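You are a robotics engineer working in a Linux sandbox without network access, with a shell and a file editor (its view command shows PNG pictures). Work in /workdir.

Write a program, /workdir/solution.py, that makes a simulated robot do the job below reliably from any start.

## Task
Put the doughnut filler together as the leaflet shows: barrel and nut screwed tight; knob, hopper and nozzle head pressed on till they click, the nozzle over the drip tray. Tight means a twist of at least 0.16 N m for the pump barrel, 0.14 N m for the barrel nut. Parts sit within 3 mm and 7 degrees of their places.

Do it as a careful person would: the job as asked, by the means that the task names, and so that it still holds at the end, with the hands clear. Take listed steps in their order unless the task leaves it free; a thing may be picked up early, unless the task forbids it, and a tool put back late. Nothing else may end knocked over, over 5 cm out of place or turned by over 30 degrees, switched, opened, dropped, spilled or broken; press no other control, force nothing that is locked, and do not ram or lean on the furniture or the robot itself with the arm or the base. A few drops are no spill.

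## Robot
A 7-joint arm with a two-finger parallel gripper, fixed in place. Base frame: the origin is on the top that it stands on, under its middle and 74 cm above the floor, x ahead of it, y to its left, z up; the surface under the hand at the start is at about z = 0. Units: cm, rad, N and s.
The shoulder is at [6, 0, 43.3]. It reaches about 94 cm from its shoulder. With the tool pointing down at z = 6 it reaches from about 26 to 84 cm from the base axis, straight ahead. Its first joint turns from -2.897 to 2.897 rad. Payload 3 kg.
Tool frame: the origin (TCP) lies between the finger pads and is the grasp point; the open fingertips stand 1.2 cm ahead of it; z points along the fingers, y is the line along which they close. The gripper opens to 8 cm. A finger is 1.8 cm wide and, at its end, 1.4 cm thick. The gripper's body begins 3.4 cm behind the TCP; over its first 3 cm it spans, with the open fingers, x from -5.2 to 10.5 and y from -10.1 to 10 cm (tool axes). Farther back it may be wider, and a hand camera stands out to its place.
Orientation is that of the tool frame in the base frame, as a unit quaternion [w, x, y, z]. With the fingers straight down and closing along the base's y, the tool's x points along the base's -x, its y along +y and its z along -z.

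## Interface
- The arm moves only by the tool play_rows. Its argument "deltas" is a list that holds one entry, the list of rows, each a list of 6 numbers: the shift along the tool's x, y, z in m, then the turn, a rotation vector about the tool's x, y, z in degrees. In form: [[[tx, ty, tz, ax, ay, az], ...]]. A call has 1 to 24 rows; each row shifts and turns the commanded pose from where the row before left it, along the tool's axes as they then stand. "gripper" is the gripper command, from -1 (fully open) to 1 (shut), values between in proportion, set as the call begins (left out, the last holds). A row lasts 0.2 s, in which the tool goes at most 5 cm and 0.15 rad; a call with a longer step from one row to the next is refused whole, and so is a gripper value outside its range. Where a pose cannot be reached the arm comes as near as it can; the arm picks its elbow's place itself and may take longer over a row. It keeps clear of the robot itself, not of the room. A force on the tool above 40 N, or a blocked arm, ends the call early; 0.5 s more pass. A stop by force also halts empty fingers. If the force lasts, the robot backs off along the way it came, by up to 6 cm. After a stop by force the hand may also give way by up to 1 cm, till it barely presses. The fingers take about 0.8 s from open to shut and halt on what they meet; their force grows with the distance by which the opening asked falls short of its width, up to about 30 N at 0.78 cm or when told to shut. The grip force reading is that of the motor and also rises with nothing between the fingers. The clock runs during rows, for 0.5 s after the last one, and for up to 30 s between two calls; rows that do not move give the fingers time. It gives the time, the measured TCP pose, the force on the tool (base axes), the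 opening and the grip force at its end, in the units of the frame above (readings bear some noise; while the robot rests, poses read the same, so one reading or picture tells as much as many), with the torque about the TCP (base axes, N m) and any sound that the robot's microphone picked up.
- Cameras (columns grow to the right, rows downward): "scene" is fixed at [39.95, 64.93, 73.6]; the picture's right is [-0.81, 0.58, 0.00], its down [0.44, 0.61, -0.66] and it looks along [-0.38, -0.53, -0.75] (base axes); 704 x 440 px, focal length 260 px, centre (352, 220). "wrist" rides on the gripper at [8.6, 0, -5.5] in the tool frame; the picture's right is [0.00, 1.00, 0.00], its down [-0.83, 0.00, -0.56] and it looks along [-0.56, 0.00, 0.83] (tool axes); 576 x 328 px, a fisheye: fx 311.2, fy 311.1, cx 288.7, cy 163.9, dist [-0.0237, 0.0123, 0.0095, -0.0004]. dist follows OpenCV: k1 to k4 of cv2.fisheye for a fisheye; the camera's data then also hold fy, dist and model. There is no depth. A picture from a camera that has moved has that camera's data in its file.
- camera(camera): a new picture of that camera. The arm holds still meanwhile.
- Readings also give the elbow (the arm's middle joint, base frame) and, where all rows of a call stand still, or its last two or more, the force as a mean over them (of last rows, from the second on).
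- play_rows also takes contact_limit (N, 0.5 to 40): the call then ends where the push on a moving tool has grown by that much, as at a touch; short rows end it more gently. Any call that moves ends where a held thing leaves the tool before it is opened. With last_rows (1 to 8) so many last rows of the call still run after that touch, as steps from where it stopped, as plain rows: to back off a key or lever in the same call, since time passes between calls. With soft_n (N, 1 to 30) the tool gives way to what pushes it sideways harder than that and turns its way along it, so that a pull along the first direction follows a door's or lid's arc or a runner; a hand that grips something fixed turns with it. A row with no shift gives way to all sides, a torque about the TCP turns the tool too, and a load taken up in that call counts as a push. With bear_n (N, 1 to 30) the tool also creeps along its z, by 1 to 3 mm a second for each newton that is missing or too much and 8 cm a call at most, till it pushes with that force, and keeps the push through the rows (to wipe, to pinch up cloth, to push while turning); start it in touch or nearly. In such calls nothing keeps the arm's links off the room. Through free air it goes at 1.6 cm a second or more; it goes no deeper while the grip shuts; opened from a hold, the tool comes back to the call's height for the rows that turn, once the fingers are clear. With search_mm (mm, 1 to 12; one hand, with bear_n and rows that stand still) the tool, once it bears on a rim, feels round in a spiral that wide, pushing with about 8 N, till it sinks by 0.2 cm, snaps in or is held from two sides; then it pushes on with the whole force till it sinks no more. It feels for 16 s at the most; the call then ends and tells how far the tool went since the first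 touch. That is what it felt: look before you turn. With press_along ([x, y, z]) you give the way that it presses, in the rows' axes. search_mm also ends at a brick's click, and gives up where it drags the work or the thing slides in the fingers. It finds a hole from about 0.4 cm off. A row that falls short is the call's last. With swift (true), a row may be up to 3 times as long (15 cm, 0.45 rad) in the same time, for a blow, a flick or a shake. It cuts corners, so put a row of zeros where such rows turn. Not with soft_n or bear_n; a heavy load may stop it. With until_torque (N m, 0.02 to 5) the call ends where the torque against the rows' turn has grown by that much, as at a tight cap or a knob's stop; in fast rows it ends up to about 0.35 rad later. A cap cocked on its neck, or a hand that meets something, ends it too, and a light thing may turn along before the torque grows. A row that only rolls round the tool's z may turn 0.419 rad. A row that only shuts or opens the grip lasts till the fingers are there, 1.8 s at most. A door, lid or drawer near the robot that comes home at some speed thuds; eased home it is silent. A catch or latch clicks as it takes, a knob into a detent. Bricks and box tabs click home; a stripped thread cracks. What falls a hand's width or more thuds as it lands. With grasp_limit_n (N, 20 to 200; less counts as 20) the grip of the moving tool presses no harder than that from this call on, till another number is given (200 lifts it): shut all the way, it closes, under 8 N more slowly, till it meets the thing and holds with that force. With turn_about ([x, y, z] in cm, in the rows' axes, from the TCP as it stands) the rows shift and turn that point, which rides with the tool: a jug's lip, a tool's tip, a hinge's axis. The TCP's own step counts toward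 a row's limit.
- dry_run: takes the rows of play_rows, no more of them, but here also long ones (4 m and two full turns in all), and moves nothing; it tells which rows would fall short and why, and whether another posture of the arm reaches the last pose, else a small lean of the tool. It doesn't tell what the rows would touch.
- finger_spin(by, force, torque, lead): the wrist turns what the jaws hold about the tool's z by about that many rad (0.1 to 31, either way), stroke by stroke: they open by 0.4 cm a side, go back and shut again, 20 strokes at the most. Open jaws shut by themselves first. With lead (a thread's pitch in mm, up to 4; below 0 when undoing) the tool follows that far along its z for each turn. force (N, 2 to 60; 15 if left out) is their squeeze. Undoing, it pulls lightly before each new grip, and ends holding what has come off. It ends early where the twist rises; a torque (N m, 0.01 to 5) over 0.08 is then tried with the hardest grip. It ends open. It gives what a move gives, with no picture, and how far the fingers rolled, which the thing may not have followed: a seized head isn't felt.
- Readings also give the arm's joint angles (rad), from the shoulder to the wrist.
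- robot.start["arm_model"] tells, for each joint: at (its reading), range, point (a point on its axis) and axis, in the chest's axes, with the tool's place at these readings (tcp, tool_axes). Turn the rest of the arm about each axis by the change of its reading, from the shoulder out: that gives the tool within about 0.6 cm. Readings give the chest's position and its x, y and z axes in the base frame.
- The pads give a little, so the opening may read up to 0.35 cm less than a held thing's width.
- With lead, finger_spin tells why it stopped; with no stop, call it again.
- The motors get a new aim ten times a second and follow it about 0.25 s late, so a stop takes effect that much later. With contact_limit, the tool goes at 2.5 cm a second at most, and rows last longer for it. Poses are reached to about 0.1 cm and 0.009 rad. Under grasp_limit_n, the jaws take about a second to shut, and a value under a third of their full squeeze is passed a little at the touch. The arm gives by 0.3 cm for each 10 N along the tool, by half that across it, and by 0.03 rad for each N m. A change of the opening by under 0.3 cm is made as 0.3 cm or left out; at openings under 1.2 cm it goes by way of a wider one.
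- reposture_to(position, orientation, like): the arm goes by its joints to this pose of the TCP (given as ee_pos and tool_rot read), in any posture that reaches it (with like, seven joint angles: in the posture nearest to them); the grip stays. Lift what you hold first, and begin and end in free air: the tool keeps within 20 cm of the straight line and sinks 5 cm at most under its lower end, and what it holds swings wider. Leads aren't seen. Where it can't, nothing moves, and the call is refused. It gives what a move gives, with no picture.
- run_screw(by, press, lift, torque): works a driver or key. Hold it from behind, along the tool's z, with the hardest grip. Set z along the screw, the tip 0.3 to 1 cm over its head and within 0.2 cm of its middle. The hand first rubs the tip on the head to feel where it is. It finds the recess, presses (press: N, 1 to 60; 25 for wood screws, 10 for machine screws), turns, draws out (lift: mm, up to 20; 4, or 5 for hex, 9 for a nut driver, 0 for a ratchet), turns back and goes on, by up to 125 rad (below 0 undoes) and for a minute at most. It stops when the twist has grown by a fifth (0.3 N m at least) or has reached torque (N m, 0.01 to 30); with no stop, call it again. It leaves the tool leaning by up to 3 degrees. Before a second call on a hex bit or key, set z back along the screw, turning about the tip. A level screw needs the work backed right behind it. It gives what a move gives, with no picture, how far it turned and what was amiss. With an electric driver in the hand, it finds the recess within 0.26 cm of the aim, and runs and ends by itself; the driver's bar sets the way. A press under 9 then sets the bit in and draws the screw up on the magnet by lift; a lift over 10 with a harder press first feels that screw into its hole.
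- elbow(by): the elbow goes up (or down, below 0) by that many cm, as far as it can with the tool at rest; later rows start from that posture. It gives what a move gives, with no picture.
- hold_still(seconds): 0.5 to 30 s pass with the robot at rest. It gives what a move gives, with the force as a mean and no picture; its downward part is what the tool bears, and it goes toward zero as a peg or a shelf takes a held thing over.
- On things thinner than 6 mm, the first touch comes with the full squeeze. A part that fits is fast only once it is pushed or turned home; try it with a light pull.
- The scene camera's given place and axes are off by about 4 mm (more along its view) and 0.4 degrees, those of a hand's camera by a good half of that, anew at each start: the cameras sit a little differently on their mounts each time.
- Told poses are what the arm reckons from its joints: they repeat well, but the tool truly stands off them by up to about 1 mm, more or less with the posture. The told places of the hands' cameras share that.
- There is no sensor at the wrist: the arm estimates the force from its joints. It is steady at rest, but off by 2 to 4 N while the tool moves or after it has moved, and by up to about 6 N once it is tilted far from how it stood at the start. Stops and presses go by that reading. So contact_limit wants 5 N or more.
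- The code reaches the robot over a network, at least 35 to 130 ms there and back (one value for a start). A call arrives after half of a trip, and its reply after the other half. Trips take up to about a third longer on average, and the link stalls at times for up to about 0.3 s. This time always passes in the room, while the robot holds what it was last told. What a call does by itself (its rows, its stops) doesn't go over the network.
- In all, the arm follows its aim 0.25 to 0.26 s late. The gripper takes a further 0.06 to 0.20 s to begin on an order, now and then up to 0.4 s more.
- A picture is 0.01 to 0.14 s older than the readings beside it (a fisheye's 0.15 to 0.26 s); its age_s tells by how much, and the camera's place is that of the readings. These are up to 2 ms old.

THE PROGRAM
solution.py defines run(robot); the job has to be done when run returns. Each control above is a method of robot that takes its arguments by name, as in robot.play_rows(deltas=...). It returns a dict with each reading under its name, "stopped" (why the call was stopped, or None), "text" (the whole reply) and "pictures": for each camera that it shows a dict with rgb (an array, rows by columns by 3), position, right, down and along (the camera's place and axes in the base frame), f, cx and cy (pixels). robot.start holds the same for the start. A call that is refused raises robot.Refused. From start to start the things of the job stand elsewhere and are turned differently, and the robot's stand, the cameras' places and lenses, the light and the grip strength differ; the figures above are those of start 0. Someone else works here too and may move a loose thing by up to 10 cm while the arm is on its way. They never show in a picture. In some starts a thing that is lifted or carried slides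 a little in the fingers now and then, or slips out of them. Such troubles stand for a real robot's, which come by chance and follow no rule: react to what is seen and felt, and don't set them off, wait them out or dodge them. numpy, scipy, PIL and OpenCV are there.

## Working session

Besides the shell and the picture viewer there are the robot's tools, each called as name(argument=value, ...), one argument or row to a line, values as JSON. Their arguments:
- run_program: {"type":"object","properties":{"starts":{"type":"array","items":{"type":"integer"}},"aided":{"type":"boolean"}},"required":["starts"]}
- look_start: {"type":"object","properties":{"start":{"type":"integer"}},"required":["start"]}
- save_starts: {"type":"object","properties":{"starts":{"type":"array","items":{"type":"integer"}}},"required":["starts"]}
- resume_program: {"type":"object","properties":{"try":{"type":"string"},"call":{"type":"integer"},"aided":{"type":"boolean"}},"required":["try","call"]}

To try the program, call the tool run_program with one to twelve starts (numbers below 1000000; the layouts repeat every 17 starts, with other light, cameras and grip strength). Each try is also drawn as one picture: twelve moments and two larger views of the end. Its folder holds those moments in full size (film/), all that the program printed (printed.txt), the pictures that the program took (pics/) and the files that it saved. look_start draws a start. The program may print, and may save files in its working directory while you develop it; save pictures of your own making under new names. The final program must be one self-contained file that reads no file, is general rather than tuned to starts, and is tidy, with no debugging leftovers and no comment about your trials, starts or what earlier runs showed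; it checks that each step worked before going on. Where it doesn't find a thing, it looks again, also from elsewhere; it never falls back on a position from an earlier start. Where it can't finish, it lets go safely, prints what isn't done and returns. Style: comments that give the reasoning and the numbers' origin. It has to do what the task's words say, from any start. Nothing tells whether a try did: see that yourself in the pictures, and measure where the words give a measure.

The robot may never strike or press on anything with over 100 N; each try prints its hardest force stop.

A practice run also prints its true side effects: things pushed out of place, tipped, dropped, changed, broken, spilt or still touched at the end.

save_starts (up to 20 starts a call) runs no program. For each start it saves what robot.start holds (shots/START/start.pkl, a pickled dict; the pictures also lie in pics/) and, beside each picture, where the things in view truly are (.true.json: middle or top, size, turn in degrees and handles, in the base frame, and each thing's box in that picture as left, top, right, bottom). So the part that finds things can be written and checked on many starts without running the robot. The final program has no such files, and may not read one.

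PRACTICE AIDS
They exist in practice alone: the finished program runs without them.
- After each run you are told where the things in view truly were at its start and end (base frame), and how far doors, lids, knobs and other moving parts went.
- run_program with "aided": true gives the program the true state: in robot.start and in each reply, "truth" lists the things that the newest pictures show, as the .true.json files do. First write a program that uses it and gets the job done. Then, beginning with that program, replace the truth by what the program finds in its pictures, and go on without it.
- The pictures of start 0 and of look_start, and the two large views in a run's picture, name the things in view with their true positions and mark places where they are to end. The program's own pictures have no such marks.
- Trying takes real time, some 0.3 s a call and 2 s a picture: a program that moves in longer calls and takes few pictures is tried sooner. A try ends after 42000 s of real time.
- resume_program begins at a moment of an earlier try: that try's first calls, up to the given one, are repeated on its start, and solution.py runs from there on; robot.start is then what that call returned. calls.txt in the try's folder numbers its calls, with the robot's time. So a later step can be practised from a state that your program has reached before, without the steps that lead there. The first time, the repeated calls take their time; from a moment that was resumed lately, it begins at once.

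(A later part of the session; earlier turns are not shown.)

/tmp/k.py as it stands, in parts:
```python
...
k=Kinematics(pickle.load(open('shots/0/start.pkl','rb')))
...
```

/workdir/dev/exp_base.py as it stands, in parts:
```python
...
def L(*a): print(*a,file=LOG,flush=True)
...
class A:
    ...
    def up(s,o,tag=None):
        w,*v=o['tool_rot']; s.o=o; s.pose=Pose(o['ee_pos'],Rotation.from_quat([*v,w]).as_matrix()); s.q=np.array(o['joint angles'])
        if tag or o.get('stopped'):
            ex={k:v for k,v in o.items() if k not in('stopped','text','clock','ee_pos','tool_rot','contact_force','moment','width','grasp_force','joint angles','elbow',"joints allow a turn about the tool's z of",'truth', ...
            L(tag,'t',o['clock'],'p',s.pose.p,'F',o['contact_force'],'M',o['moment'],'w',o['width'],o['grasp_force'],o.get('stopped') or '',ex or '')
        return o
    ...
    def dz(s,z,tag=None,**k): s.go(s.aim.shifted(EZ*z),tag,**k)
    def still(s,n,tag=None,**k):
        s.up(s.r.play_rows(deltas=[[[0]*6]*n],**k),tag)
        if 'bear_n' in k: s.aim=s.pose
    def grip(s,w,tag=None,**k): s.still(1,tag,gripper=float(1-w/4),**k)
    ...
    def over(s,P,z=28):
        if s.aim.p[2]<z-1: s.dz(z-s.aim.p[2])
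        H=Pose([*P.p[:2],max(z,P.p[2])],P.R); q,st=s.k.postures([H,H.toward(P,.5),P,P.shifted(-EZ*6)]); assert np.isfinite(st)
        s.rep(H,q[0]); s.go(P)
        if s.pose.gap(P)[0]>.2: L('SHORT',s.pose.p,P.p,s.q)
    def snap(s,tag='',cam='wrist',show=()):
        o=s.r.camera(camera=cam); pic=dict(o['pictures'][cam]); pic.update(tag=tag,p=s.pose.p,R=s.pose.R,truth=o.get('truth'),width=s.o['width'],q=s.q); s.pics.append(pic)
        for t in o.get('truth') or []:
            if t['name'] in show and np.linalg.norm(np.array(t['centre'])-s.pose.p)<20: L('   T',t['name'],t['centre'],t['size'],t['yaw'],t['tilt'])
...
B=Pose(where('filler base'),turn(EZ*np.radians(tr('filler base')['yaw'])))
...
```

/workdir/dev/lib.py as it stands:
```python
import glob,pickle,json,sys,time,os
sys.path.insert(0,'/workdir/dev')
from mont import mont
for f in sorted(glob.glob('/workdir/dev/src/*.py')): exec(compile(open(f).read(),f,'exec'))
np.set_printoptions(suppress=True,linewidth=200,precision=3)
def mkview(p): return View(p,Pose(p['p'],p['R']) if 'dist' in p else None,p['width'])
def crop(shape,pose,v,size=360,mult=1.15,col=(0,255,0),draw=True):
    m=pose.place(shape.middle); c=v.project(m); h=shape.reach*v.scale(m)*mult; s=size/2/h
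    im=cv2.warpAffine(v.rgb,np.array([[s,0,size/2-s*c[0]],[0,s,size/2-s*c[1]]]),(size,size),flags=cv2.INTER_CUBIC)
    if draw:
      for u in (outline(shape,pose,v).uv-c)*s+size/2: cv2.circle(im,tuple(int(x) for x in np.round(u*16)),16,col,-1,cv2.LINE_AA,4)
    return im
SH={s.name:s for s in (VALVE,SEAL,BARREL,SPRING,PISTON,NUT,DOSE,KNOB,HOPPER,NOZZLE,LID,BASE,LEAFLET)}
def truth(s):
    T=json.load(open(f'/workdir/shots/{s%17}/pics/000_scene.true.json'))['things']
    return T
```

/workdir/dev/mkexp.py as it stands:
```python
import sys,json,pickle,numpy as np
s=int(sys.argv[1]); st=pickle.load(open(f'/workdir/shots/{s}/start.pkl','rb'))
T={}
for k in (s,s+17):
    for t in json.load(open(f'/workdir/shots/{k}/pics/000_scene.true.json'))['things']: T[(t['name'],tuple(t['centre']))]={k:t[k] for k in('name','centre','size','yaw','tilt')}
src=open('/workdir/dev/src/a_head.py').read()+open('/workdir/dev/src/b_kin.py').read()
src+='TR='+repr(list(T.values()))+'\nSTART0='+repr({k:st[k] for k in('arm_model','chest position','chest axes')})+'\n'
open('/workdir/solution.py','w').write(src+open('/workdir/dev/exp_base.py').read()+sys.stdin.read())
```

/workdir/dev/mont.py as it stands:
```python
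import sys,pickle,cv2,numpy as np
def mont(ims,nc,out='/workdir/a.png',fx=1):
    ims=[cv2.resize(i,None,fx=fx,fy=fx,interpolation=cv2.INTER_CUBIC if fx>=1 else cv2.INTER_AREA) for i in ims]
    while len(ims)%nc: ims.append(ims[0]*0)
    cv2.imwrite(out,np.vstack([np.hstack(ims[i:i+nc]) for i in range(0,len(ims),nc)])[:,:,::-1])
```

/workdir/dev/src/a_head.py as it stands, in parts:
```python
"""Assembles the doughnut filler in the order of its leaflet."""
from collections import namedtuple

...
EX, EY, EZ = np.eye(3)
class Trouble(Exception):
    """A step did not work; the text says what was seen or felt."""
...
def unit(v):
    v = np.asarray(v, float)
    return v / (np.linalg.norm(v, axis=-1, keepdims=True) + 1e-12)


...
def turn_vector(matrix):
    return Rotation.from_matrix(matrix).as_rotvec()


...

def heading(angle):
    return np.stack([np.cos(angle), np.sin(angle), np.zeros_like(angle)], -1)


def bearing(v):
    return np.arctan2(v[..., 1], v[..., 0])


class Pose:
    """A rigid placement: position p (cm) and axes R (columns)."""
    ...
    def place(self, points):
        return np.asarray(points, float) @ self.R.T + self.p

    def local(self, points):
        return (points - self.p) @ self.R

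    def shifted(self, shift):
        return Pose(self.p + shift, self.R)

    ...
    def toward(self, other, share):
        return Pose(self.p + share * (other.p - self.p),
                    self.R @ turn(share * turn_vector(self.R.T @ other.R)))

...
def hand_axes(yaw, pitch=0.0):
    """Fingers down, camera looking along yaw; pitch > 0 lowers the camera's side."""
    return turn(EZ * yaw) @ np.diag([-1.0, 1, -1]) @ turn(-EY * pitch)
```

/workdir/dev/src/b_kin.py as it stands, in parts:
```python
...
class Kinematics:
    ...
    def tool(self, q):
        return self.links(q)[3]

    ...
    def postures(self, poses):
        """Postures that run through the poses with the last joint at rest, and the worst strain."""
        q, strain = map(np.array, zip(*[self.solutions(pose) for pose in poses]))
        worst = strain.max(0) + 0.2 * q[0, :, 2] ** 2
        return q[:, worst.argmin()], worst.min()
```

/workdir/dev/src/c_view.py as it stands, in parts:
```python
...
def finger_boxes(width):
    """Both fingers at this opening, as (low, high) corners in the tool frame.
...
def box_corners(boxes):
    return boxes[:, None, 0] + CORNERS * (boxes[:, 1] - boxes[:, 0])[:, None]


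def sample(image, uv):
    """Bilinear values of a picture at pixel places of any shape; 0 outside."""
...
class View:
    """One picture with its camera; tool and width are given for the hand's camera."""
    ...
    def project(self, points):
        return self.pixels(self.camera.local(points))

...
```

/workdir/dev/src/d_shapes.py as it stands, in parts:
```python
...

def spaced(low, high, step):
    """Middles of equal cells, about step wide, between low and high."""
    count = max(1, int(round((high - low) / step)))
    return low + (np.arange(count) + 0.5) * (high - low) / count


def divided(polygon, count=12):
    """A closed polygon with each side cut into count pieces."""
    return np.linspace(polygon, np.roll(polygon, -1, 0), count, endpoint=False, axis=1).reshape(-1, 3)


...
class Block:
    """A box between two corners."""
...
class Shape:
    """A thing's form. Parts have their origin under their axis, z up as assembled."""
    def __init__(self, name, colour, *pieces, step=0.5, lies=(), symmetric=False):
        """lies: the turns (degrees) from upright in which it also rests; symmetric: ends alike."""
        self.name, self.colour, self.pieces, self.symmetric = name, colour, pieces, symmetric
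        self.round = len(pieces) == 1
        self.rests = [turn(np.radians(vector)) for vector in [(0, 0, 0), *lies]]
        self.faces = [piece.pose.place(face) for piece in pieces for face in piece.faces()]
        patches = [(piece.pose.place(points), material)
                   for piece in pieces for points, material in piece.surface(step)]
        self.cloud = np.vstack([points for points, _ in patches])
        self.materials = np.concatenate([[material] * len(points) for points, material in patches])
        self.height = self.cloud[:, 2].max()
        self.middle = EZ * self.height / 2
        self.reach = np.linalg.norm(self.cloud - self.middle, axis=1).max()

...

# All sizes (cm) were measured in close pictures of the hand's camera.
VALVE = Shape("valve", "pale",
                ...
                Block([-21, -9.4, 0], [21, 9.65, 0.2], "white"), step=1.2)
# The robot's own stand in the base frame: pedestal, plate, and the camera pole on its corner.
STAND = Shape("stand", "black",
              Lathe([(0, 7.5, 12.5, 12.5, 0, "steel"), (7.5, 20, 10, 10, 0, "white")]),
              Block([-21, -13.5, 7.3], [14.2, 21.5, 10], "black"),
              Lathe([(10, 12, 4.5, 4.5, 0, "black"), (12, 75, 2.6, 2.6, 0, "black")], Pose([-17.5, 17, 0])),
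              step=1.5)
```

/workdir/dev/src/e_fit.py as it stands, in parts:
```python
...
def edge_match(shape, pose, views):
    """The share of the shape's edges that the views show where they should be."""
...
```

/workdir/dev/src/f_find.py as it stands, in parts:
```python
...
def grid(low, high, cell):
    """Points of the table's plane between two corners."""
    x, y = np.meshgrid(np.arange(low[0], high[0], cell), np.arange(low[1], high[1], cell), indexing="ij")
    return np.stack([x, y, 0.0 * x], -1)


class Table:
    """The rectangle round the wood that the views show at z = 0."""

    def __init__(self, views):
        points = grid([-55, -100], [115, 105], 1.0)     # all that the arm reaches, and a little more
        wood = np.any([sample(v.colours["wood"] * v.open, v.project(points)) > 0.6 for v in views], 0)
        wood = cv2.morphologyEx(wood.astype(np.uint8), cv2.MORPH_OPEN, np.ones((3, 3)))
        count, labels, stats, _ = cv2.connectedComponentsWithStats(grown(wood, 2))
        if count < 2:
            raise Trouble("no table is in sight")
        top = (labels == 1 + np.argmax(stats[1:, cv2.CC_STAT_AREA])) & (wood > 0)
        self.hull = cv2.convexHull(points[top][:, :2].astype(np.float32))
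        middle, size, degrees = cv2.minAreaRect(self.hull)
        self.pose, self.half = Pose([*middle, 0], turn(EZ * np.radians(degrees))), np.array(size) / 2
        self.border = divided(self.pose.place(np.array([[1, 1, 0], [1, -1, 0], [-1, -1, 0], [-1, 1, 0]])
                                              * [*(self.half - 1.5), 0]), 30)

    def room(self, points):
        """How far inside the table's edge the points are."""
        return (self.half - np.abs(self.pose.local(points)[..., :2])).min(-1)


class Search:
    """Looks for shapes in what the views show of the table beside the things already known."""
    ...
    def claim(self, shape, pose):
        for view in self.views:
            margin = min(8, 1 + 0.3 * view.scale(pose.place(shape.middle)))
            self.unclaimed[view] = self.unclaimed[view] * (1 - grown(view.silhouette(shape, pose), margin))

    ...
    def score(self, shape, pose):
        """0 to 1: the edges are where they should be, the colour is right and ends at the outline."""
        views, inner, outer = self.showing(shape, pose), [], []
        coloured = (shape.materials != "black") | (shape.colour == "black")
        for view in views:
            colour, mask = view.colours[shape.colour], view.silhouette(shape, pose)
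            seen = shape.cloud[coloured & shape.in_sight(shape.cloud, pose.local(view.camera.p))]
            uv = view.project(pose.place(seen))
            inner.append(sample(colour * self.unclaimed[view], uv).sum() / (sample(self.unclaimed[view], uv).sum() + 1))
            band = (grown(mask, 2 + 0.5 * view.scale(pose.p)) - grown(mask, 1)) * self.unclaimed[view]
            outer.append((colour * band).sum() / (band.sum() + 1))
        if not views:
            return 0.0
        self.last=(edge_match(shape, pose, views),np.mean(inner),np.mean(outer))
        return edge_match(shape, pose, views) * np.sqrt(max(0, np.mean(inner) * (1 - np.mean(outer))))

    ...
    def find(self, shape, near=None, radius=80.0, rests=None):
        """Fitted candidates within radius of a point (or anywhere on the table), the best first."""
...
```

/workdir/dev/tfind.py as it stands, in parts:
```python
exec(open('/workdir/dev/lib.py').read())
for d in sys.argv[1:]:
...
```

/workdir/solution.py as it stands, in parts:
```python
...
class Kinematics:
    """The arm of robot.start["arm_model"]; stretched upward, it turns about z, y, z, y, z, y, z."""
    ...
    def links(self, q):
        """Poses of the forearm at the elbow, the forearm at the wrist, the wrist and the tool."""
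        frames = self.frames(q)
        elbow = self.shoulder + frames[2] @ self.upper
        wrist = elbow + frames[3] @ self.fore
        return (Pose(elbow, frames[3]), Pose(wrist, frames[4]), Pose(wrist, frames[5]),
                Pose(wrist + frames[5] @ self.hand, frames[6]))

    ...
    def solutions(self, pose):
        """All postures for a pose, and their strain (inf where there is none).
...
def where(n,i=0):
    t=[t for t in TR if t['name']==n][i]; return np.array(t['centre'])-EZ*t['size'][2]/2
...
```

```bash
cd /workdir && python3 - <<'E'
s=open('dev/src/d_shapes.py').read()
a=s.index('def spaced'); b=s.index('def divided'); sp=s[a:b]
open('dev/src/d_shapes.py','w').write(s[:a]+s[b:])
h=open('dev/src/a_head.py').read().replace('def heading(',sp+'def heading(')
open('dev/src/a_head.py','w').write(h)
t=open('solution.py').read().replace('def heading(',sp+'def heading(',1); open('solution.py','w').write(t)
exec(open('/workdir/dev/lib.py').read())
st=pickle.load(open('shots/2/start.pkl','rb')); k=Kinematics(st)
for r in (22,26,28,30):
  for z in (8,12,16,20,24,28):
    out=[]
    for fam in (0,1):
        q,s=k.solutions(Pose([6+r,0,z],hand_axes(0.))); s=np.where((np.abs(q[:,4])>1.6)==fam,s,np.inf); i=s.argmin()
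        out.append(f'{s[i]:.1f} {q[i].round(2)} elb {k.links(q[i])[0].p.round()}' if np.isfinite(s[i]) else '-')
    print(r,z,*out,sep=' | ')
E
```

```text
22 | 8 | - | 0.9 [ 0.54  0.48 -0.2   2.75  2.32  0.13 -1.97] elb [26. 10. 68.]
22 | 12 | 6.0 [ 0.83  0.58 -1.03  3.02 -1.21 -0.52  1.05] elb [25. 11. 67.] | 0.9 [ 0.14  0.32  0.13  2.78  2.38 -0.06 -2.12] elb [23.  4. 71.]
22 | 16 | - | 1.1 [-0.41  0.22  0.61  2.78  2.54 -0.22 -2.37] elb [20. -1. 73.]
22 | 20 | - | 1.6 [-1.2   0.2   1.39  2.79  2.57 -0.37 -2.42] elb [16. -4. 74.]
22 | 24 | - | 3.4 [ 1.37 -0.25 -1.19  2.78  2.65 -0.51 -2.52] elb [13. -6. 75.]
22 | 28 | - | -
26 | 8 | 2.1 [-0.35  0.54  0.49  2.94  0.72 -0.37 -0.61] elb [28. -4. 67.] | 0.7 [ 0.51  0.49 -0.18  2.7   2.06  0.09 -1.71] elb [26.  9. 67.]
26 | 12 | 1.3 [-0.49  0.41  0.75  2.87  1.44 -0.28 -1.21] elb [25. -3. 70.] | 0.7 [-0.1   0.35  0.39  2.77  1.88 -0.14 -1.61] elb [24.  1. 70.]
26 | 16 | 2.8 [-1.69  0.27  1.29  2.99 -1.31  0.27  0.9 ] elb [ 13. -11.  73.] | 1.1 [-0.49  0.31  0.67  2.66  2.45 -0.3  -2.32] elb [22. -3. 71.]
26 | 20 | - | 1.9 [-0.91  0.25  1.07  2.66  2.57 -0.42 -2.47] elb [19. -5. 73.]
26 | 24 | - | 3.9 [-1.39  0.26  1.56  2.65  2.62 -0.55 -2.52] elb [16. -7. 74.]
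26 | 28 | 7.8 [-0.98 -1.53  1.3   3.01  1.3   1.56 -0.86] elb [-5. 31. 47.] | -
28 | 8 | 1.1 [-0.33  0.54  0.5   2.87  0.89 -0.32 -0.76] elb [28. -4. 67.] | 0.6 [ 0.42  0.5  -0.11  2.67  1.94  0.06 -1.61] elb [27.  8. 67.]
28 | 12 | 0.7 [-0.53  0.31  0.2   2.84 -1.49  0.06  1.15] elb [22. -7. 71.] | 0.8 [ 0.34  0.43 -0.58  2.68 -1.94 -0.25  1.75] elb [26.  2. 69.]
28 | 16 | 2.1 [-1.56  0.27  1.21  2.95 -1.22  0.27  0.85] elb [ 14. -11.  73.] | 1.2 [-0.41  0.34  0.56  2.58  2.57 -0.33 -2.47] elb [23. -3. 71.]
28 | 20 | 3.5 [ 0.98 -0.43 -1.31  3.01 -1.06  0.48  0.7 ] elb [  6. -14.  73.] | 2.2 [-0.79  0.28  0.93  2.59  2.6  -0.44 -2.52] elb [20. -5. 72.]
28 | 24 | 4.7 [ 0.86 -0.74 -1.19  3.01 -1.07  0.8   0.7 ] elb [ -1. -19.  69.] | 4.4 [-1.18  0.24  1.32  2.58  2.69 -0.55 -2.62] elb [17. -6. 74.]
28 | 28 | 4.5 [ 0.73 -0.84 -0.96  3.01 -0.88  0.91  0.6 ] elb [ -5. -19.  68.] | -
30 | 8 | 0.5 [-0.24  0.52  0.44  2.79  1.02 -0.25 -0.86] elb [28. -2. 67.] | 0.5 [ 0.36  0.5  -0.06  2.65  1.77  0.03 -1.46] elb [27.  7. 67.]
30 | 12 | 0.5 [ 0.54  0.32 -0.24  2.81  1.33  0.08 -1.01] elb [22.  7. 71.] | 1.0 [-0.32  0.47  0.52  2.55  2.2  -0.28 -2.07] elb [27. -3. 68.]
30 | 16 | 1.4 [-1.43  0.27  1.12  2.91 -1.14  0.27  0.8 ] elb [ 15. -11.  73.] | 1.4 [-0.43  0.38  0.57  2.51  2.55 -0.36 -2.47] elb [24. -3. 70.]
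30 | 20 | 2.4 [-1.04 -0.33  1.31  2.97  0.91  0.41 -0.61] elb [ 9. 11. 74.] | 2.6 [-0.73  0.32  0.88  2.52  2.59 -0.47 -2.52] elb [21. -5. 72.]
30 | 24 | 2.9 [-0.6  -0.42  0.78  3.01  0.61  0.53 -0.41] elb [ 3.  9. 75.] | 6.0 [-0.88  0.21  0.98  2.5   2.81 -0.55 -2.77] elb [18. -4. 73.]
30 | 28 | 2.6 [-0.08 -0.5   0.1   3.02  0.08  0.63 -0.06] elb [-2.  1. 75.] | -
```

```bash
cd /workdir && python3 dev/mkexp.py 2 <<'E'
def job(a):
    for r,yaw,z in ((26,-1.1,22),(28.7,0.4,23),(31,-2.5,24),(33,-1.1,24)):
        a.over(Pose(heading(-1.1)*r+[6,0,z],hand_axes(yaw)),z); L('start',r,yaw,a.q)
        for z in (-5,-9,14): a.dz(z); L('  ',a.q.round(2),(a.pose.p-a.aim.p).round(2))
    for i,port in enumerate(([-8.5,3,5.4],[10,3,5.4])):
        p=where('valve',i); R=hand_axes(bearing(p))
        a.over(Pose(p+EZ*9,R),18); a.grip(4); a.dz(-5.4); a.grip(0,'grip valve'); a.dz(8); a.snap('valve_hand',show=['valve'])
        P=B.place(port); a.over(Pose(P+EZ*(2+3.6+1),hand_axes(0)),18); a.snap('valve_hover',show=['valve'])
        a.dz(-4,'valve down',contact_limit=6,step=.3); a.snap('valve_in',show=['valve']); a.grip(3,'open'); a.dz(4); a.snap('valve_done',show=['valve'])
    for i,port in enumerate(([-8.5,3,5.4],[10,3,5.4])):
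        p=where('seal ring',i); R=hand_axes(.6)
        a.over(Pose(p+EZ*7,R),18); a.grip(6); a.dz(-5.2)
        for w in (4.8,4.45,4.1,3.7,0) if i==0 else (4.3,):
            a.grip(w,f'grip seal {w}'); a.snap('seal_grip')
        if i==0: a.grip(6); a.grip(4.3,'regrip')
        a.dz(8,'lifted'); a.snap('seal_hand',show=['seal ring'])
        P=B.place(port); a.over(Pose(P+EZ*(6),hand_axes(0)),18); a.snap('seal_hover',show=['seal ring'])
        a.dz(-5.5,'seal down',contact_limit=6,step=.3); a.snap('seal_in',show=['seal ring'])
        a.still(5,'seal search',bear_n=12,search_mm=4); a.grip(6,'open'); a.dz(5,'up'); a.snap('seal_done',show=['seal ring','filler base'])
E
```

```text
(no output)
```

run_program(
  starts=[2],
  aided=true,
)

```text
start 2: the program ran to its end; ended at 133 s after 105 calls; force stops 2, the hardest at 50 N; side effects: none; picture: runs/011_start2/film.png
truly, at the start (base frame, cm): filler base middle [37.0, 2.6, 3.7], turned -38.0 degrees; valve middle [43.4, 28.6, 1.8], turned -175.0 degrees; seal ring middle [24.1, 21.0, 1.0], turned 142.0 degrees; valve middle [43.0, -24.1, 2.3], turned 74.0 degrees; seal ring middle [30.3, 25.2, 1.0], turned -141.0 degrees; hopper lid middle [65.6, -30.4, 2.2], turned 74.0 degrees; spring middle [22.9, -11.4, 2.6], turned -10.0 degrees; piston middle [32.6, -17.2, 4.5], turned -104.0 degrees; dose ring middle [58.6, -21.4, 1.1], turned -83.0 degrees; hopper middle [21.9, 35.3, 6.0], turned 56.0 degrees; nozzle head middle [-5.8, 29.8, 2.3], turned -161.0 degrees; pump barrel middle [44.1, 15.3, 2.0], turned -58.0 degrees; barrel nut middle [54.1, -11.5, 1.3], turned -16.0 degrees; pump knob middle [11.3, 29.7, 2.0], turned 66.0 degrees; leaflet middle [73.5, 3.7, 13.3], turned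 -44.0 degrees; drying mat middle [58.2, -20.9, 0.3], turned -30.0 degrees
truly, at the end (base frame, cm): filler base middle [37.0, 2.6, 3.7], turned -38.0 degrees; valve middle [37.5, 17.5, 0.8], turned 118.0 degrees; seal ring middle [24.1, 21.0, 1.0], turned 142.0 degrees; valve middle [51.6, 5.0, 0.8], turned 102.0 degrees; seal ring middle [30.3, 25.2, 1.0], turned -141.0 degrees; hopper lid middle [65.6, -30.4, 2.2], turned 74.0 degrees; spring middle [22.9, -11.4, 2.6], turned -10.0 degrees; piston middle [32.6, -17.2, 4.5], turned -104.0 degrees; dose ring middle [58.6, -21.4, 1.1], turned -83.0 degrees; hopper middle [21.9, 35.3, 6.0], turned 56.0 degrees; nozzle head middle [-5.8, 29.8, 2.3], turned -161.0 degrees; pump barrel middle [44.3, 15.4, 2.0], turned 26.0 degrees; barrel nut middle [54.1, -11.5, 1.3], turned -16.0 degrees; pump knob middle [11.3, 29.7, 2.0], turned 66.0 degrees; drying mat middle [58.2, -20.9, 0.3], turned -30.0 degrees; leaflet middle [73.5, 3.7, 13.3], turned -44.0 degrees
```

```bash
cd /workdir && ./lg 330
```

```text
start 26 -1.1 [-2.271  0.257  1.328  2.655  2.599 -0.487 -2.498]
   [-1.85  0.34  0.96  2.69  2.31 -0.37 -2.16] [ 0.03 -0.02 -0.04]
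   [-0.77  0.49 -0.04  2.67  2.15  0.03 -1.86] [ 0.05 -0.04 -0.02]
   [-2.35  0.33  1.45  2.69  2.42 -0.52 -2.29] [-0.07 -0.02  0.  ]
start 28.7 0.4 [-1.972 -0.597  1.175  3.     1.004  0.665 -2.155]
   [-2.33 -0.26  1.53  2.98  1.    0.31 -2.18] [ 0.    0.06 -0.02]
   [-2.86 -0.76  2.24  2.76  1.8   0.59 -2.7 ] [-0.03 -0.   -0.04]
   [-2.08 -0.78  1.32  2.98  1.17  0.84 -2.26] [-0.03  0.06  0.01]
start 31 -2.5 [-1.257 -0.309  0.199  3.005  0.145  0.442  1.302]
   [-1.29 -0.08  0.22  3.    0.08  0.22  1.34] [ 0.04 -0.01  0.03]
   [-1.08  0.37 -0.1   2.9  -0.29 -0.13  1.62] [-0.04 -0.04 -0.01]
   [-1.35 -0.32  0.32  3.    0.23  0.45  1.24] [-0.01  0.04 -0.02]
start 33 -1.1 [-1.124 -0.244  0.03   2.946  0.024  0.438 -0.016]
   [-1.12 -0.03  0.02  2.94  0.02  0.23 -0.01] [ 0.04 -0.   -0.08]
   [-1.11  0.38  0.01  2.85  0.02 -0.09 -0.02] [-0.03 -0.01 -0.04]
   [-1.1  -0.25 -0.    2.95  0.01  0.44 -0.  ] [-0.06  0.05  0.02]
grip valve t 41.8 p [43.43 28.6   3.6 ] F [0.5, -1.1, -1.9] M [0.04, -0.08, 0.01] w 1.09 36.7  
   T valve [43.3, 28.5, 9.8] [1.6, 1.6, 3.6] -176.0 0
refused [32.149 10.197 18.   ] [-0.22   0.303  0.739  2.583  2.578 -0.386 -2.116] [ 0.574  0.278  0.07   2.489 -0.054  0.38   0.113] it found no way there; nothing moved
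refused [32.149 10.197 18.   ] [-0.22   0.303  0.739  2.583  2.578 -0.386 -2.116] [ 0.171  0.29   0.41   2.543  1.225 -0.007 -0.967] it found no way there; nothing moved
   T valve [32.1, 10.1, 10.2] [1.6, 1.6, 3.6] 151.0 0
valve down t 52.7 p [32.17 10.15 10.96] F [0.6, -0.8, -0.5] M [0.06, -0.04, 0.05] w 1.09 36.7 stopped in row 5: the force on the tool changed by as much as was asked; the commanded pose now lies on the row's line, as far along as the tool got {'stopped in row 5': "the force on the tool changed by as much as was asked; the comman
   T valve [32.1, 10.1, 9.2] [1.6, 1.6, 3.6] 151.0 0
open t 53.9 p [32.17 10.15 10.96] F [0.5, -1.0, -1.4] M [0.03, -0.03, 0.05] w 2.98 0.0  
   T valve [32.2, 11.4, 8.4] [1.6, 1.6, 3.6] 154.0 37
grip valve t 64.2 p [ 43.03 -24.09   4.13] F [-0.9, -0.5, -2.7] M [0.08, -0.16, 0.15] w 1.09 37.2  
   T valve [42.9, -24.1, 10.4] [1.6, 1.6, 3.6] 74.0 1
   T valve [32.2, 11.4, 8.4] [1.6, 1.6, 3.6] 154.0 37
   T valve [46.7, -1.3, 10.2] [1.6, 1.6, 3.6] 103.0 1
valve down t 70.7 p [46.71 -1.21 11.  ] F [0.3, -1.1, 0.4] M [0.01, 0.05, 0.08] w 1.09 36.4 stopped in row 5: the force on the tool changed by as much as was asked; the commanded pose now lies on the row's line, as far along as the tool got {'stopped in row 5': "the force on the tool changed by as much as was asked; the commande
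   T valve [32.2, 11.4, 8.4] [1.6, 1.6, 3.6] 154.0 37
   T valve [46.7, -1.3, 9.2] [1.6, 1.6, 3.6] 103.0 1
open t 71.7 p [46.71 -1.2  10.99] F [0.7, -1.2, -0.8] M [0.0, 0.05, 0.09] w 2.98 0.1  
   T valve [47.2, 0.2, 8.0] [1.6, 1.6, 3.6] 157.0 90
grip seal 4.8 t 81.9 p [24.07 20.97  3.89] F [1.5, -0.6, -1.7] M [-0.05, -0.04, -0.03] w 4.8 0.1  
grip seal 4.45 t 83.2 p [24.07 20.97  3.88] F [1.5, -0.6, -1.8] M [-0.05, -0.04, -0.04] w 4.48 0.0  
grip seal 4.1 t 84.5 p [24.07 20.97  3.88] F [1.6, -0.6, -1.8] M [-0.06, 0.0, -0.02] w 4.1 0.0  
grip seal 3.7 t 85.3 p [24.07 20.97  3.87] F [1.5, -0.6, -1.8] M [-0.06, -0.03, -0.04] w 3.68 0.1  
grip seal 0 t 86.5 p [24.07 20.97  3.87] F [1.5, -0.6, -1.7] M [-0.04, -0.02, -0.03] w 0.0 28.9  
regrip t 89.0 p [24.07 20.97  3.86] F [1.5, -0.6, -1.8] M [-0.05, -0.02, -0.03] w 4.26 0.0  
lifted t 90.2 p [24.14 21.02 11.91] F [-0.2, -1.0, -2.2] M [-0.06, -0.09, 0.01] w 4.26 0.0  
   T seal ring [24.1, 21.0, 1.0] [4.6, 4.6, 0.9] 142.0 0
   T seal ring [30.3, 25.2, 1.0] [4.6, 4.6, 0.9] -141.0 0
   T seal ring [24.1, 21.0, 1.0] [4.6, 4.6, 0.9] 142.0 0
   T seal ring [30.3, 25.2, 1.0] [4.6, 4.6, 0.9] -141.0 0
seal down t 95.1 p [32.17 10.27 11.26] F [0.6, -0.3, -0.4] M [0.21, 0.01, 0.14] w 4.29 0.7 stopped in row 3: the force on the tool changed by as much as was asked; the commanded pose now lies on the row's line, as far along as the tool got {'stopped in row 3': "the force on the tool changed by as much as was asked; the commanded
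   T seal ring [24.1, 21.0, 1.0] [4.6, 4.6, 0.9] 142.0 0
   T seal ring [30.3, 25.2, 1.0] [4.6, 4.6, 0.9] -141.0 0
seal search t 105.6 p [32.62 11.36  6.44] F [1.0, -0.2, -1.8] M [0.01, -0.03, 0.16] w 4.26 0.0 stopped in row 5: it sank and bears again, or is held from two sides {'the tool went since the first touch': [0.46, 1.15, -4.62], 'stopped in row 5': 'it sank and bears again, or is held from two sides; the commanded pose is now the me
open t 106.5 p [32.62 11.36  6.44] F [0.9, -0.1, -2.6] M [0.01, 0.0, 0.12] w 5.98 0.2  
up t 107.6 p [32.64 11.3  11.5 ] F [0.5, -0.2, -2.4] M [-0.17, 0.09, 0.06] w 5.98 0.0  
   T filler base [37.0, 2.6, 3.7] [27.0, 16.0, 7.4] -38.0 0
   T seal ring [24.1, 21.0, 1.0] [4.6, 4.6, 0.9] 142.0 0
   T seal ring [30.3, 25.2, 1.0] [4.6, 4.6, 0.9] -141.0 0
None t 114.5 p [30.29 25.27  8.03] F [1.6, -0.1, -2.0] M [0.08, 0.27, 0.12] w 5.98 0.1 stopped in row 4: the force on the tool passed its limit at 50 N {'stopped in row 4': 'the force on the tool passed its limit at 50 N (the readings are from after the stop); the commanded pose is now the measured one'}
SHORT [30.29 25.27  8.03] [30.3  25.2   7.55] [ 0.78   0.471  0.028  2.766  0.04  -0.099  0.169]
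None t 116.2 p [30.67 25.31  7.77] F [0.5, -1.8, -1.4] M [0.14, -0.02, 0.17] w 5.98 0.1 stopped in row 2: the force on the tool passed its limit at 47 N {'stopped in row 2': 'the force on the tool passed its limit at 47 N (the readings are from after the stop); the commanded pose is now the measured one'}
grip seal 4.3 t 117.1 p [30.7  25.28  7.76] F [1.1, -0.6, -1.7] M [0.12, -0.06, 0.11] w 4.26 0.0  
lifted t 118.3 p [30.58 25.18 15.68] F [1.0, -1.1, -1.8] M [0.14, 0.01, -0.05] w 4.26 0.0  
   T seal ring [24.1, 21.0, 1.0] [4.6, 4.6, 0.9] 142.0 0
   T seal ring [30.3, 25.2, 1.0] [4.6, 4.6, 0.9] -141.0 0
seal down t 125.6 p [46.72 -1.21  9.83] F [0.4, -0.3, -2.0] M [0.01, -0.07, 0.04] w 4.26 0.0 stopped in row 7: the force on the tool changed by as much as was asked; the commanded pose now lies on the row's line, as far along as the tool got {'stopped in row 7': "the force on the tool changed by as much as was asked; the command
seal search t 131.5 p [46.9  -0.05  6.45] F [1.0, -0.3, -1.7] M [-0.1, -0.01, -0.04] w 4.26 0.0 stopped in row 5: it sank and bears again, or is held from two sides {'the tool went since the first touch': [0.08, 1.07, -3.28], 'stopped in row 5': 'it sank and bears again, or is held from two sides; the commanded pose is now the m
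open t 132.4 p [46.9  -0.05  6.45] F [1.5, 0.0, -1.9] M [-0.03, 0.1, -0.01] w 5.98 0.1  
up t 133.4 p [46.94 -0.05 11.48] F [1.1, -1.6, -2.3] M [0.08, 0.01, 0.1] w 5.98 0.1  
   T filler base [37.0, 2.6, 3.7] [27.0, 16.0, 7.4] -38.0 0
103 133.4 s camera
```

```bash
cd /workdir && python3 - <<'E'
exec(open('/workdir/dev/lib.py').read())
st=pickle.load(open('shots/2/start.pkl','rb')); k=Kinematics(st)
b=np.array([-0.22,0.303,0.739,2.583,2.578,-0.386,-2.116]); a=np.array([ 0.574,0.278,0.07,2.489,-0.054,0.38,0.113])
for t in np.linspace(0,1,9):
    P=k.tool(a+t*(b-a)); print(t,P.p.round(1),np.degrees(P.tilt).round(1))
for p in pickle.load(open('runs/011_start2/pics.pkl','rb')):
    if p['tag']=='seal_grip': print(p['q']); break
E
cat runs/011_start2/printed.txt | head -5; ls runs/011_start2; sed -n 50,56p runs/011_start2/calls.txt
```

```text
0.0 [43.4 28.6 18. ] 179.8
0.125 [45.  28.4 18.5] 171.5
0.25 [46.8 26.8 18.9] 165.0
0.375 [48.1 23.9 18.9] 161.0
0.5 [48.  20.  18.7] 159.7
0.625 [46.3 15.9 18.1] 161.1
0.75 [42.8 12.4 17.6] 165.1
0.875 [37.9 10.4 17.5] 171.5
1.0 [32.2 10.2 18. ] 180.0
[ 1.166  0.66  -0.059  2.519  2.316  0.051 -1.796]
calls.txt
film
film.png
log.txt
pics
pics.pkl
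printed.txt
solution.py
50 69.0 s camera
51 70.7 s play_rows
52 70.7 s camera
53 71.7 s play_rows
54 72.6 s play_rows
55 72.7 s camera
56 73.4 s play_rows
```

```bash
cd /workdir && cat > dev/src/g_room.py <<'E'
# ------------------------------------------------------------ keeping clear

class Thing:
    """Something in the room; its pose is None while it is lost."""

    def __init__(self, shape, pose=None, loose=True):
        self.shape, self.pose, self.loose = shape, pose, loose

    @property
    def middle(self):
        return self.pose.place(self.shape.middle)


Held = namedtuple("Held", "shape pose")     # the pose is in the tool frame
# A straight way down from top to tool, and the arm's posture at the top.
Approach = namedtuple("Approach", "cost tool top posture")
NO_APPROACH = Approach(np.inf, None, None, None)

# The tallest part is 11.5 cm high on a mat, so above this height a moved part cannot be struck.
SAFE_HEIGHT = 12.5
AMPLE = 3.0     # more room than this is worth nothing
# Capsules (link, end, end, radius) round the arm, measured in the scene camera's pictures.
ARM_CAPSULES = [(0, (0, -6, 0), (0, 6, 0), 6.0), (1, (0, 0, -30), (0, 0, -18), 6.0),
                (1, (0, 7, -18), (0, 7.5, 0), 5.0), (2, (0, 0, 0), (-8.8, 0, 0), 5.5),
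                (3, (0, 0, -14), (0, 0, -25), 4.8)]


def box_gaps(points, boxes):
    """The distance of each point from the nearest of the boxes."""
    outside = np.maximum(boxes[:, None, 0] - points, points - boxes[:, None, 1]).clip(0)
    return np.sqrt((outside ** 2).sum(2).min(0))


def crowding(gap):
    """The cost of having only this much room."""
    return np.inf if gap < 0.15 else 1.5 / gap - 1.5 / AMPLE


class Room:
    """Plans the arm's moves between the given things."""

    def __init__(self, kinematics, table, things):
        self.kinematics, self.table = kinematics, table
        self.mats = [t.pose for t in things if t.shape is MAT]
        solid = [t for t in things if t.shape is not MAT]
        self.points = np.vstack([t.pose.place(t.shape.cloud) for t in solid])
        # The robot keeps off its own stand by itself, and would fall short of a nearer pose.
        self.margin = np.concatenate([[1.0 * (t.shape is STAND)] * len(t.shape.cloud) for t in solid])
        self.tree = cKDTree(self.points)

    def around(self, point, radius):
        near = self.tree.query_ball_point(point, radius + AMPLE + 1, return_sorted=False)
        return self.points[near], self.margin[near]

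    def ground(self, points):
        """The height of the table or mat under the points."""
        size = MAT.cloud.max(0)
        on_mat = [(np.abs(mat.local(points)[..., :2]) < size[:2] + 0.2).all(-1) for mat in self.mats]
        return size[2] * np.any(on_mat, 0) + np.zeros(points.shape[:-1])

    def wall_gap(self, points):
        """Walls and windows begin some 4 cm beyond the table, except where the robot stands."""
        out = np.linalg.norm((points - self.kinematics.shoulder)[..., :2], axis=-1)
        return np.maximum(self.table.room(points) + 3, 34 - out).min()

    def hand_gap(self, tool, width, held=None):
        boxes = np.concatenate([HAND_BOXES, finger_boxes(width)])
        corners = tool.place(box_corners(boxes))
        # Only the fingertips may come near the ground.
        height = (corners[..., 2] - self.ground(corners)).min(1)
        gap = min(AMPLE, height[:len(HAND_BOXES)].min(), 1 + 3 * height.min(), self.wall_gap(corners))
        if gap > 0:
            points, margin = self.around(tool.place([0, 0, -7]), 13.5)
            gap = (box_gaps(tool.local(points), boxes) - margin).min(initial=gap)
        if held and gap > 0:
            pose = tool @ held.pose
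            points, margin = self.around(pose.place(held.shape.middle), held.shape.reach)
            gap = (held.shape.tree.query(pose.local(points))[0] - margin).min(initial=gap)
        return gap

    def arm_gap(self, q):
        links, gap = self.kinematics.links(q), AMPLE
        for link, *ends, radius in ARM_CAPSULES:
            a, b = ends = links[link].place(ends)
            points, margin = self.around((a + b) / 2, np.linalg.norm(b - a) / 2 + radius)
            along = np.clip((points - a) @ (b - a) / ((b - a) @ (b - a)), 0, 1)
            gaps = np.linalg.norm(points - a - along[:, None] * (b - a), axis=1) - margin
            gap = min(gap, gaps.min(initial=min(ends[:, 2].min(), self.wall_gap(ends))) - radius)
        return gap

    @staticmethod
    def lowest(tool, held=None):
        """The height of the lowest point of the hand and its load."""
        low = tool.place(box_corners(np.concatenate([HAND_BOXES, finger_boxes(8)])))[..., 2].min()
        return min(low, (tool @ held.pose).place(held.shape.cloud)[:, 2].min()) if held else low

    def approach(self, tool, width, least, held=None, limit=np.inf):
        """The best way down to a tool pose: from the safe height, else from least cm above it."""
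        most = max(least, SAFE_HEIGHT - self.lowest(tool, held))
        tight = 0.0
        for rise in np.arange(0, most + 0.1, 3.0):
            tight = max(tight, crowding(self.hand_gap(tool.shifted(EZ * rise), width)))
            if tight >= limit:
                return NO_APPROACH
        best = NO_APPROACH
        for rise in np.linspace(most, least, 1 + int((most - least + 2) / 3)):
            low = 0.3 * (most - rise)
            if tight + low >= min(limit, best.cost):
                break
            q, strain = self.kinematics.postures([tool.shifted(EZ * rise * k) for k in (1, 0.5, 0)])
            if tight + low + strain < min(limit, best.cost):
                cost = tight + low + strain + crowding(min(self.arm_gap(q[0]), self.arm_gap(q[2])))
                if cost < best.cost:
                    best = Approach(cost, tool, tool.shifted(EZ * rise), q[0])
        return best

    def sweep_cost(self, start, end, width, held):
        """The risk of a move on which the joints turn evenly: little room, or low over the table."""
        steps = 2 + int(np.abs(end - start) @ [60, 60, 45, 50, 25, 25, 12] / 4)    # levers in cm
        cost, before = 0.0, self.kinematics.tool(start)
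        for q in np.linspace(start, end, steps + 1)[1:-1]:
            tool = self.kinematics.tool(q)
            low = self.lowest(tool, held)
            cost += 4 * crowding(min(self.hand_gap(tool, width, held), self.arm_gap(q), low - 0.5))
            cost += 0.3 * max(0, SAFE_HEIGHT - 0.7 - low) * np.linalg.norm((tool.p - before.p)[:2])
            if cost == np.inf:
                break
            before = tool
        return cost

    def route(self, start, end, width, held):
        """Postures that lead from start to end, by way of higher ones where that is safer."""
        nodes = [start, end]
        for q in (start, end):
            tool = self.kinematics.tool(q)
            # An easy posture with the hand pointing down, 38 cm out from the shoulder and 40 cm up.
            nodes.append(np.array([bearing(tool.p - self.kinematics.shoulder), -0.45, 0, 2.65, 0, 0.94, q[6]]))
            for rise in (5, 12, 20):
                raised, strain = self.kinematics.solutions(tool.shifted(EZ * rise))
                effort = np.abs(raised - q).sum(1) + 0.2 * strain
                if effort.min() < 3:
                    nodes.append(raised[effort.argmin()])
        queue, reached = [(0.0, True, [0])], set()
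        while queue:
            cost, checked, path = heapq.heappop(queue)
            if path[-1] in reached or cost == np.inf:
                continue
            if not checked:     # a leg's risk is worked out only once it matters
                risk = self.sweep_cost(nodes[path[-2]], nodes[path[-1]], width, held)
                heapq.heappush(queue, (cost + risk, True, path))
            elif path[-1] == 1:
                return [nodes[i] for i in path[1:]]
            else:
                reached.add(path[-1])
                for i, q in enumerate(nodes):
                    heapq.heappush(queue, (cost + 1 + np.abs(q - nodes[path[-1]]).max(), False, path + [i]))
        raise Trouble("there is no clear way for the arm")


E
cat > dev/src/h_arm.py <<'E'
# ------------------------------------------------------------------ the arm

class Slipped(Trouble):
    """The held part has left the fingers."""


class Arm:
    """Moves the hand and keeps the newest readings.

    Rows count from the commanded pose, which the readings only scatter around; aim follows it.
    """

    def __init__(self, robot):
        self.robot, self.kinematics = robot, Kinematics(robot.start)
        self.mount = Pose()     # the hand camera's true place, seen from its told one
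        self.held = None
        self.read(robot.start)
        self.aim = self.pose
        self.camera = self.pose.inverse @ View(robot.start["pictures"]["wrist"]).camera

    def read(self, reply):
        w, x, y, z = reply["tool_rot"]
        self.pose = Pose(reply["ee_pos"], Rotation.from_quat([x, y, z, w]).as_matrix())
        self.joints, self.width = np.array(reply["joint angles"]), reply["width"]
        self.force = np.array(reply["contact_force"])
        self.stopped, self.text = reply.get("stopped"), reply.get("text", "")
        if self.stopped:
            self.aim = self.pose
        if self.held and self.width < 0.06:
            self.held = None
            raise Slipped("it slipped out of the fingers")

    def line(self, goal, speed=10.0, **options):
        """Goes straight to goal at speed (cm/s); tells whether it got there."""
        start = self.aim
        distance, angle = start.gap(goal)
        count = int(max(distance / (0.2 * speed), angle / 0.1)) + 1
        poses = [start.toward(goal, i / count) for i in range(count + 1)]
        steps = [a.inverse @ b for a, b in zip(poses, poses[1:])]
        rows = [np.r_[step.p / 100, np.degrees(turn_vector(step.R))].tolist() for step in steps]
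        for first in range(0, count, 24):
            self.aim = poses[min(count, first + 24)]
            self.read(self.robot.play_rows(deltas=[rows[first:first + 24]], **options))
            if self.stopped and "on the row's line" in self.stopped:
                way = unit(goal.p - start.p)
                self.aim = start.toward(goal, (self.pose.p - start.p) @ way / (distance + 1e-9))
            if self.stopped or self.pose.gap(self.aim)[0] > 1.3:    # 40 N bend the arm by 1.2 cm
                return False
        return True

    def move(self, goal, speed=10.0):
        """A straight move through what should be free air."""
        if not self.line(goal, speed):
            raise Trouble(f"the arm did not get through: {self.stopped or 'it fell short'}")

    def rise(self, height, speed=10.0):
        return self.line(self.aim.shifted(EZ * height), speed)

    def grip(self, width, **options):
        command = float(np.clip(1 - width / 4, -1, 1))
        self.read(self.robot.play_rows(deltas=[[[0.0] * 6]], gripper=command, **options))

    def swing(self, posture, goal=None, halvings=4):
        """Turns the joints evenly to a posture; a long or refused move is made in halves."""
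        goal, middle = goal or self.kinematics.tool(posture), (self.joints + posture) / 2
        if np.linalg.norm(self.kinematics.tool(middle).p - (self.pose.p + goal.p) / 2) < 12:
            x, y, z, w = Rotation.from_matrix(goal.R).as_quat().tolist()
            try:
                reply = self.robot.reposture_to(position=goal.p.tolist(), orientation=[w, x, y, z],
                                                like=posture.tolist())
            except self.robot.Refused:
                reply = None
            if reply:
                self.aim = goal
                self.read(reply)
                if self.stopped:
                    raise Trouble(f"the arm was stopped: {self.stopped}")
                return
        if not halvings:
            self.move(goal)
            return
        self.swing(middle, None, halvings - 1)
        self.swing(posture, goal, halvings - 1)

    def travel(self, room, approach):
        """From free air to the top of an approach."""
        *between, last = room.route(self.joints, approach.posture, self.width, self.held)
        for posture in between:
            self.swing(posture)
        self.swing(last, approach.top)

    def look(self):
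        view = View(self.robot.camera(camera="wrist")["pictures"]["wrist"], self.pose, self.width)
        view.camera = view.camera @ self.mount
        return view


E
python3 - <<'E'
import re
p='/workdir/dev/src/'
def sub(f,a,b):
    s=open(p+f).read(); assert a in s,(f,a); open(p+f,'w').write(s.replace(a,b))
sub('a_head.py','from collections','import heapq\nfrom collections')
sub('d_shapes.py','        self.height = ','        self.tree = cKDTree(self.cloud)\n        self.height = ')
sub('d_shapes.py',"# The robot's own stand",'MAT = Shape("drying mat", "dark", Block([-12.5, -13.5, 0], [12.5, 13.5, 0.5], "rubber"), step=1.2)\n'+"# The robot's own stand")
sub('d_shapes.py','self.round = len(pieces) == 1','self.round = len(pieces) == 1 and isinstance(pieces[0], Lathe)')
sub('f_find.py','        self.last=(edge_match(shape, pose, views),np.mean(inner),np.mean(outer))\n','')
sub('f_find.py','''    def __init__(self, views):
        points = grid([-55, -100], [115, 105], 1.0)     # all that the arm reaches, and a little more
        wood = np.any([sample(v.colours["wood"] * v.open, v.project(points)) > 0.6 for v in views], 0)
        wood = cv2.morphologyEx(wood.astype(np.uint8), cv2.MORPH_OPEN, np.ones((3, 3)))
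''','''    def __init__(self, view):
        self.points = grid([-65, -110], [125, 110], 1.0)    # all that the arm reaches, and a little more
        self.wood = np.zeros(self.points.shape[:2], bool)
        self.add(view)

    def add(self, view):
        self.wood |= sample(view.colours["wood"] * view.open, view.project(self.points)) > 0.6
        wood = cv2.morphologyEx(self.wood.astype(np.uint8), cv2.MORPH_OPEN, np.ones((3, 3)))
''')
sub('f_find.py','''        self.hull = cv2.convexHull(points[top][:, :2].astype(np.float32))
        middle, size, degrees = cv2.minAreaRect(self.hull)
''','''        middle, size, degrees = cv2.minAreaRect(self.points[top][:, :2].astype(np.float32))
''')
E
cat > dev/ed.py <<'E'
def sub(f,a,b):
    import glob
    f=glob.glob('/workdir/dev/src/'+f+'*')[0]; s=open(f).read(); assert s.count(a)==1,(f,s.count(a),a); open(f,'w').write(s.replace(a,b))
def between(f,a,b,new):
    import glob
    f=glob.glob('/workdir/dev/src/'+f+'*')[0]; s=open(f).read(); assert s.count(a)==1,(f,s.count(a),a); i=s.index(a); j=s.index(b,i+1) if b else len(s); open(f,'w').write(s[:i]+new+s[j:])
E
python3 - <<'E'
exec(open('/workdir/dev/lib.py').read())
for s in range(0,9):
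    P=pickle.load(open(f'runs/008_start{s}/pics.pkl','rb')); t0=time.time()
    st=pickle.load(open(f'shots/{s}/start.pkl','rb'))
    vs=[mkview(p) for p in P if p['tag'] in('in','out')]; tb=Table(View(st['pictures']['scene'])); h0=tb.half*2
    for v in vs: tb.add(v)
    S=Search(vs,tb,[(STAND,Pose())]); o=[]
    for i in range(2):
        F=S.find(MAT)
        if F: o.append((round(float(F[0].score),2),F[0].pose.p.round(1).tolist(),round(float(np.degrees(bearing(F[0].pose.R[:,0])))%180))); S.claim(MAT,F[0].pose)
    print(s,h0.round(),(tb.half*2).round(),tb.room(np.array([6,0,0.])).round(),o,[(t['centre'][:2],t['yaw']%180,t['size'][:2]) for t in truth(s) if t['name']=='drying mat'],round(time.time()-t0))
E
```

```text
0 [128.  83.] [ 85. 131.] 18.0 [(0.81, [30.5, 44.8, 0.2], 100), (0.74, [34.1, -19.1, 0.4], 90)] [([34.5, -19.0], 90.0, [25.0, 27.0])] 1
1 [ 80. 130.] [ 83. 130.] 16.0 [(0.71, [60.0, -9.3, -0.0], 135), (0.65, [15.6, 35.7, -0.0], 138)] [([15.7, 36.3], 138.0, [25.0, 27.0])] 1
2 [ 86. 132.] [ 86. 134.] 22.0 [(0.79, [57.9, -20.8, 0.4], 150), (0.7, [15.8, 24.0, 0.4], 134)] [([58.2, -20.9], 150.0, [25.0, 27.0])] 1
3 [ 83. 117.] [ 86. 131.] 16.0 [(0.82, [16.6, 27.7, 0.3], 127), (0.76, [62.4, -13.8, 0.2], 135)] [([62.6, -13.8], 135.0, [25.0, 27.0])] 1
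4 [ 85. 130.] [ 85. 131.] 16.0 [(0.75, [58.6, -10.4, -0.1], 135), (0.71, [16.8, 32.0, -0.1], 135)] [([59.0, -10.3], 135.0, [25.0, 27.0])] 1
5 [ 57. 116.] [131.  85.] 18.0 [(0.84, [26.3, 47.7, 0.4], 93), (0.69, [34.0, -9.0, 0.3], 90)] [([34.5, -9.0], 90.0, [25.0, 27.0])] 1
6 [63. 93.] [ 85. 131.] 21.0 [(0.79, [68.1, -28.3, -0.0], 135), (0.78, [23.3, 17.7, 0.2], 135)] [] 1
7 [ 64. 105.] [ 86. 134.] 16.0 [(0.76, [64.4, -23.2, -0.1], 135), (0.67, [26.2, 19.4, 0.1], 132)] [([26.2, 19.4], 132.0, [25.0, 27.0])] 1
8 [ 85. 129.] [ 85. 130.] 16.0 [(0.85, [58.4, -9.5, 0.1], 132), (0.73, [13.2, 32.7, 0.1], 141)] [([13.1, 32.7], 141.0, [25.0, 27.0])] 1
```

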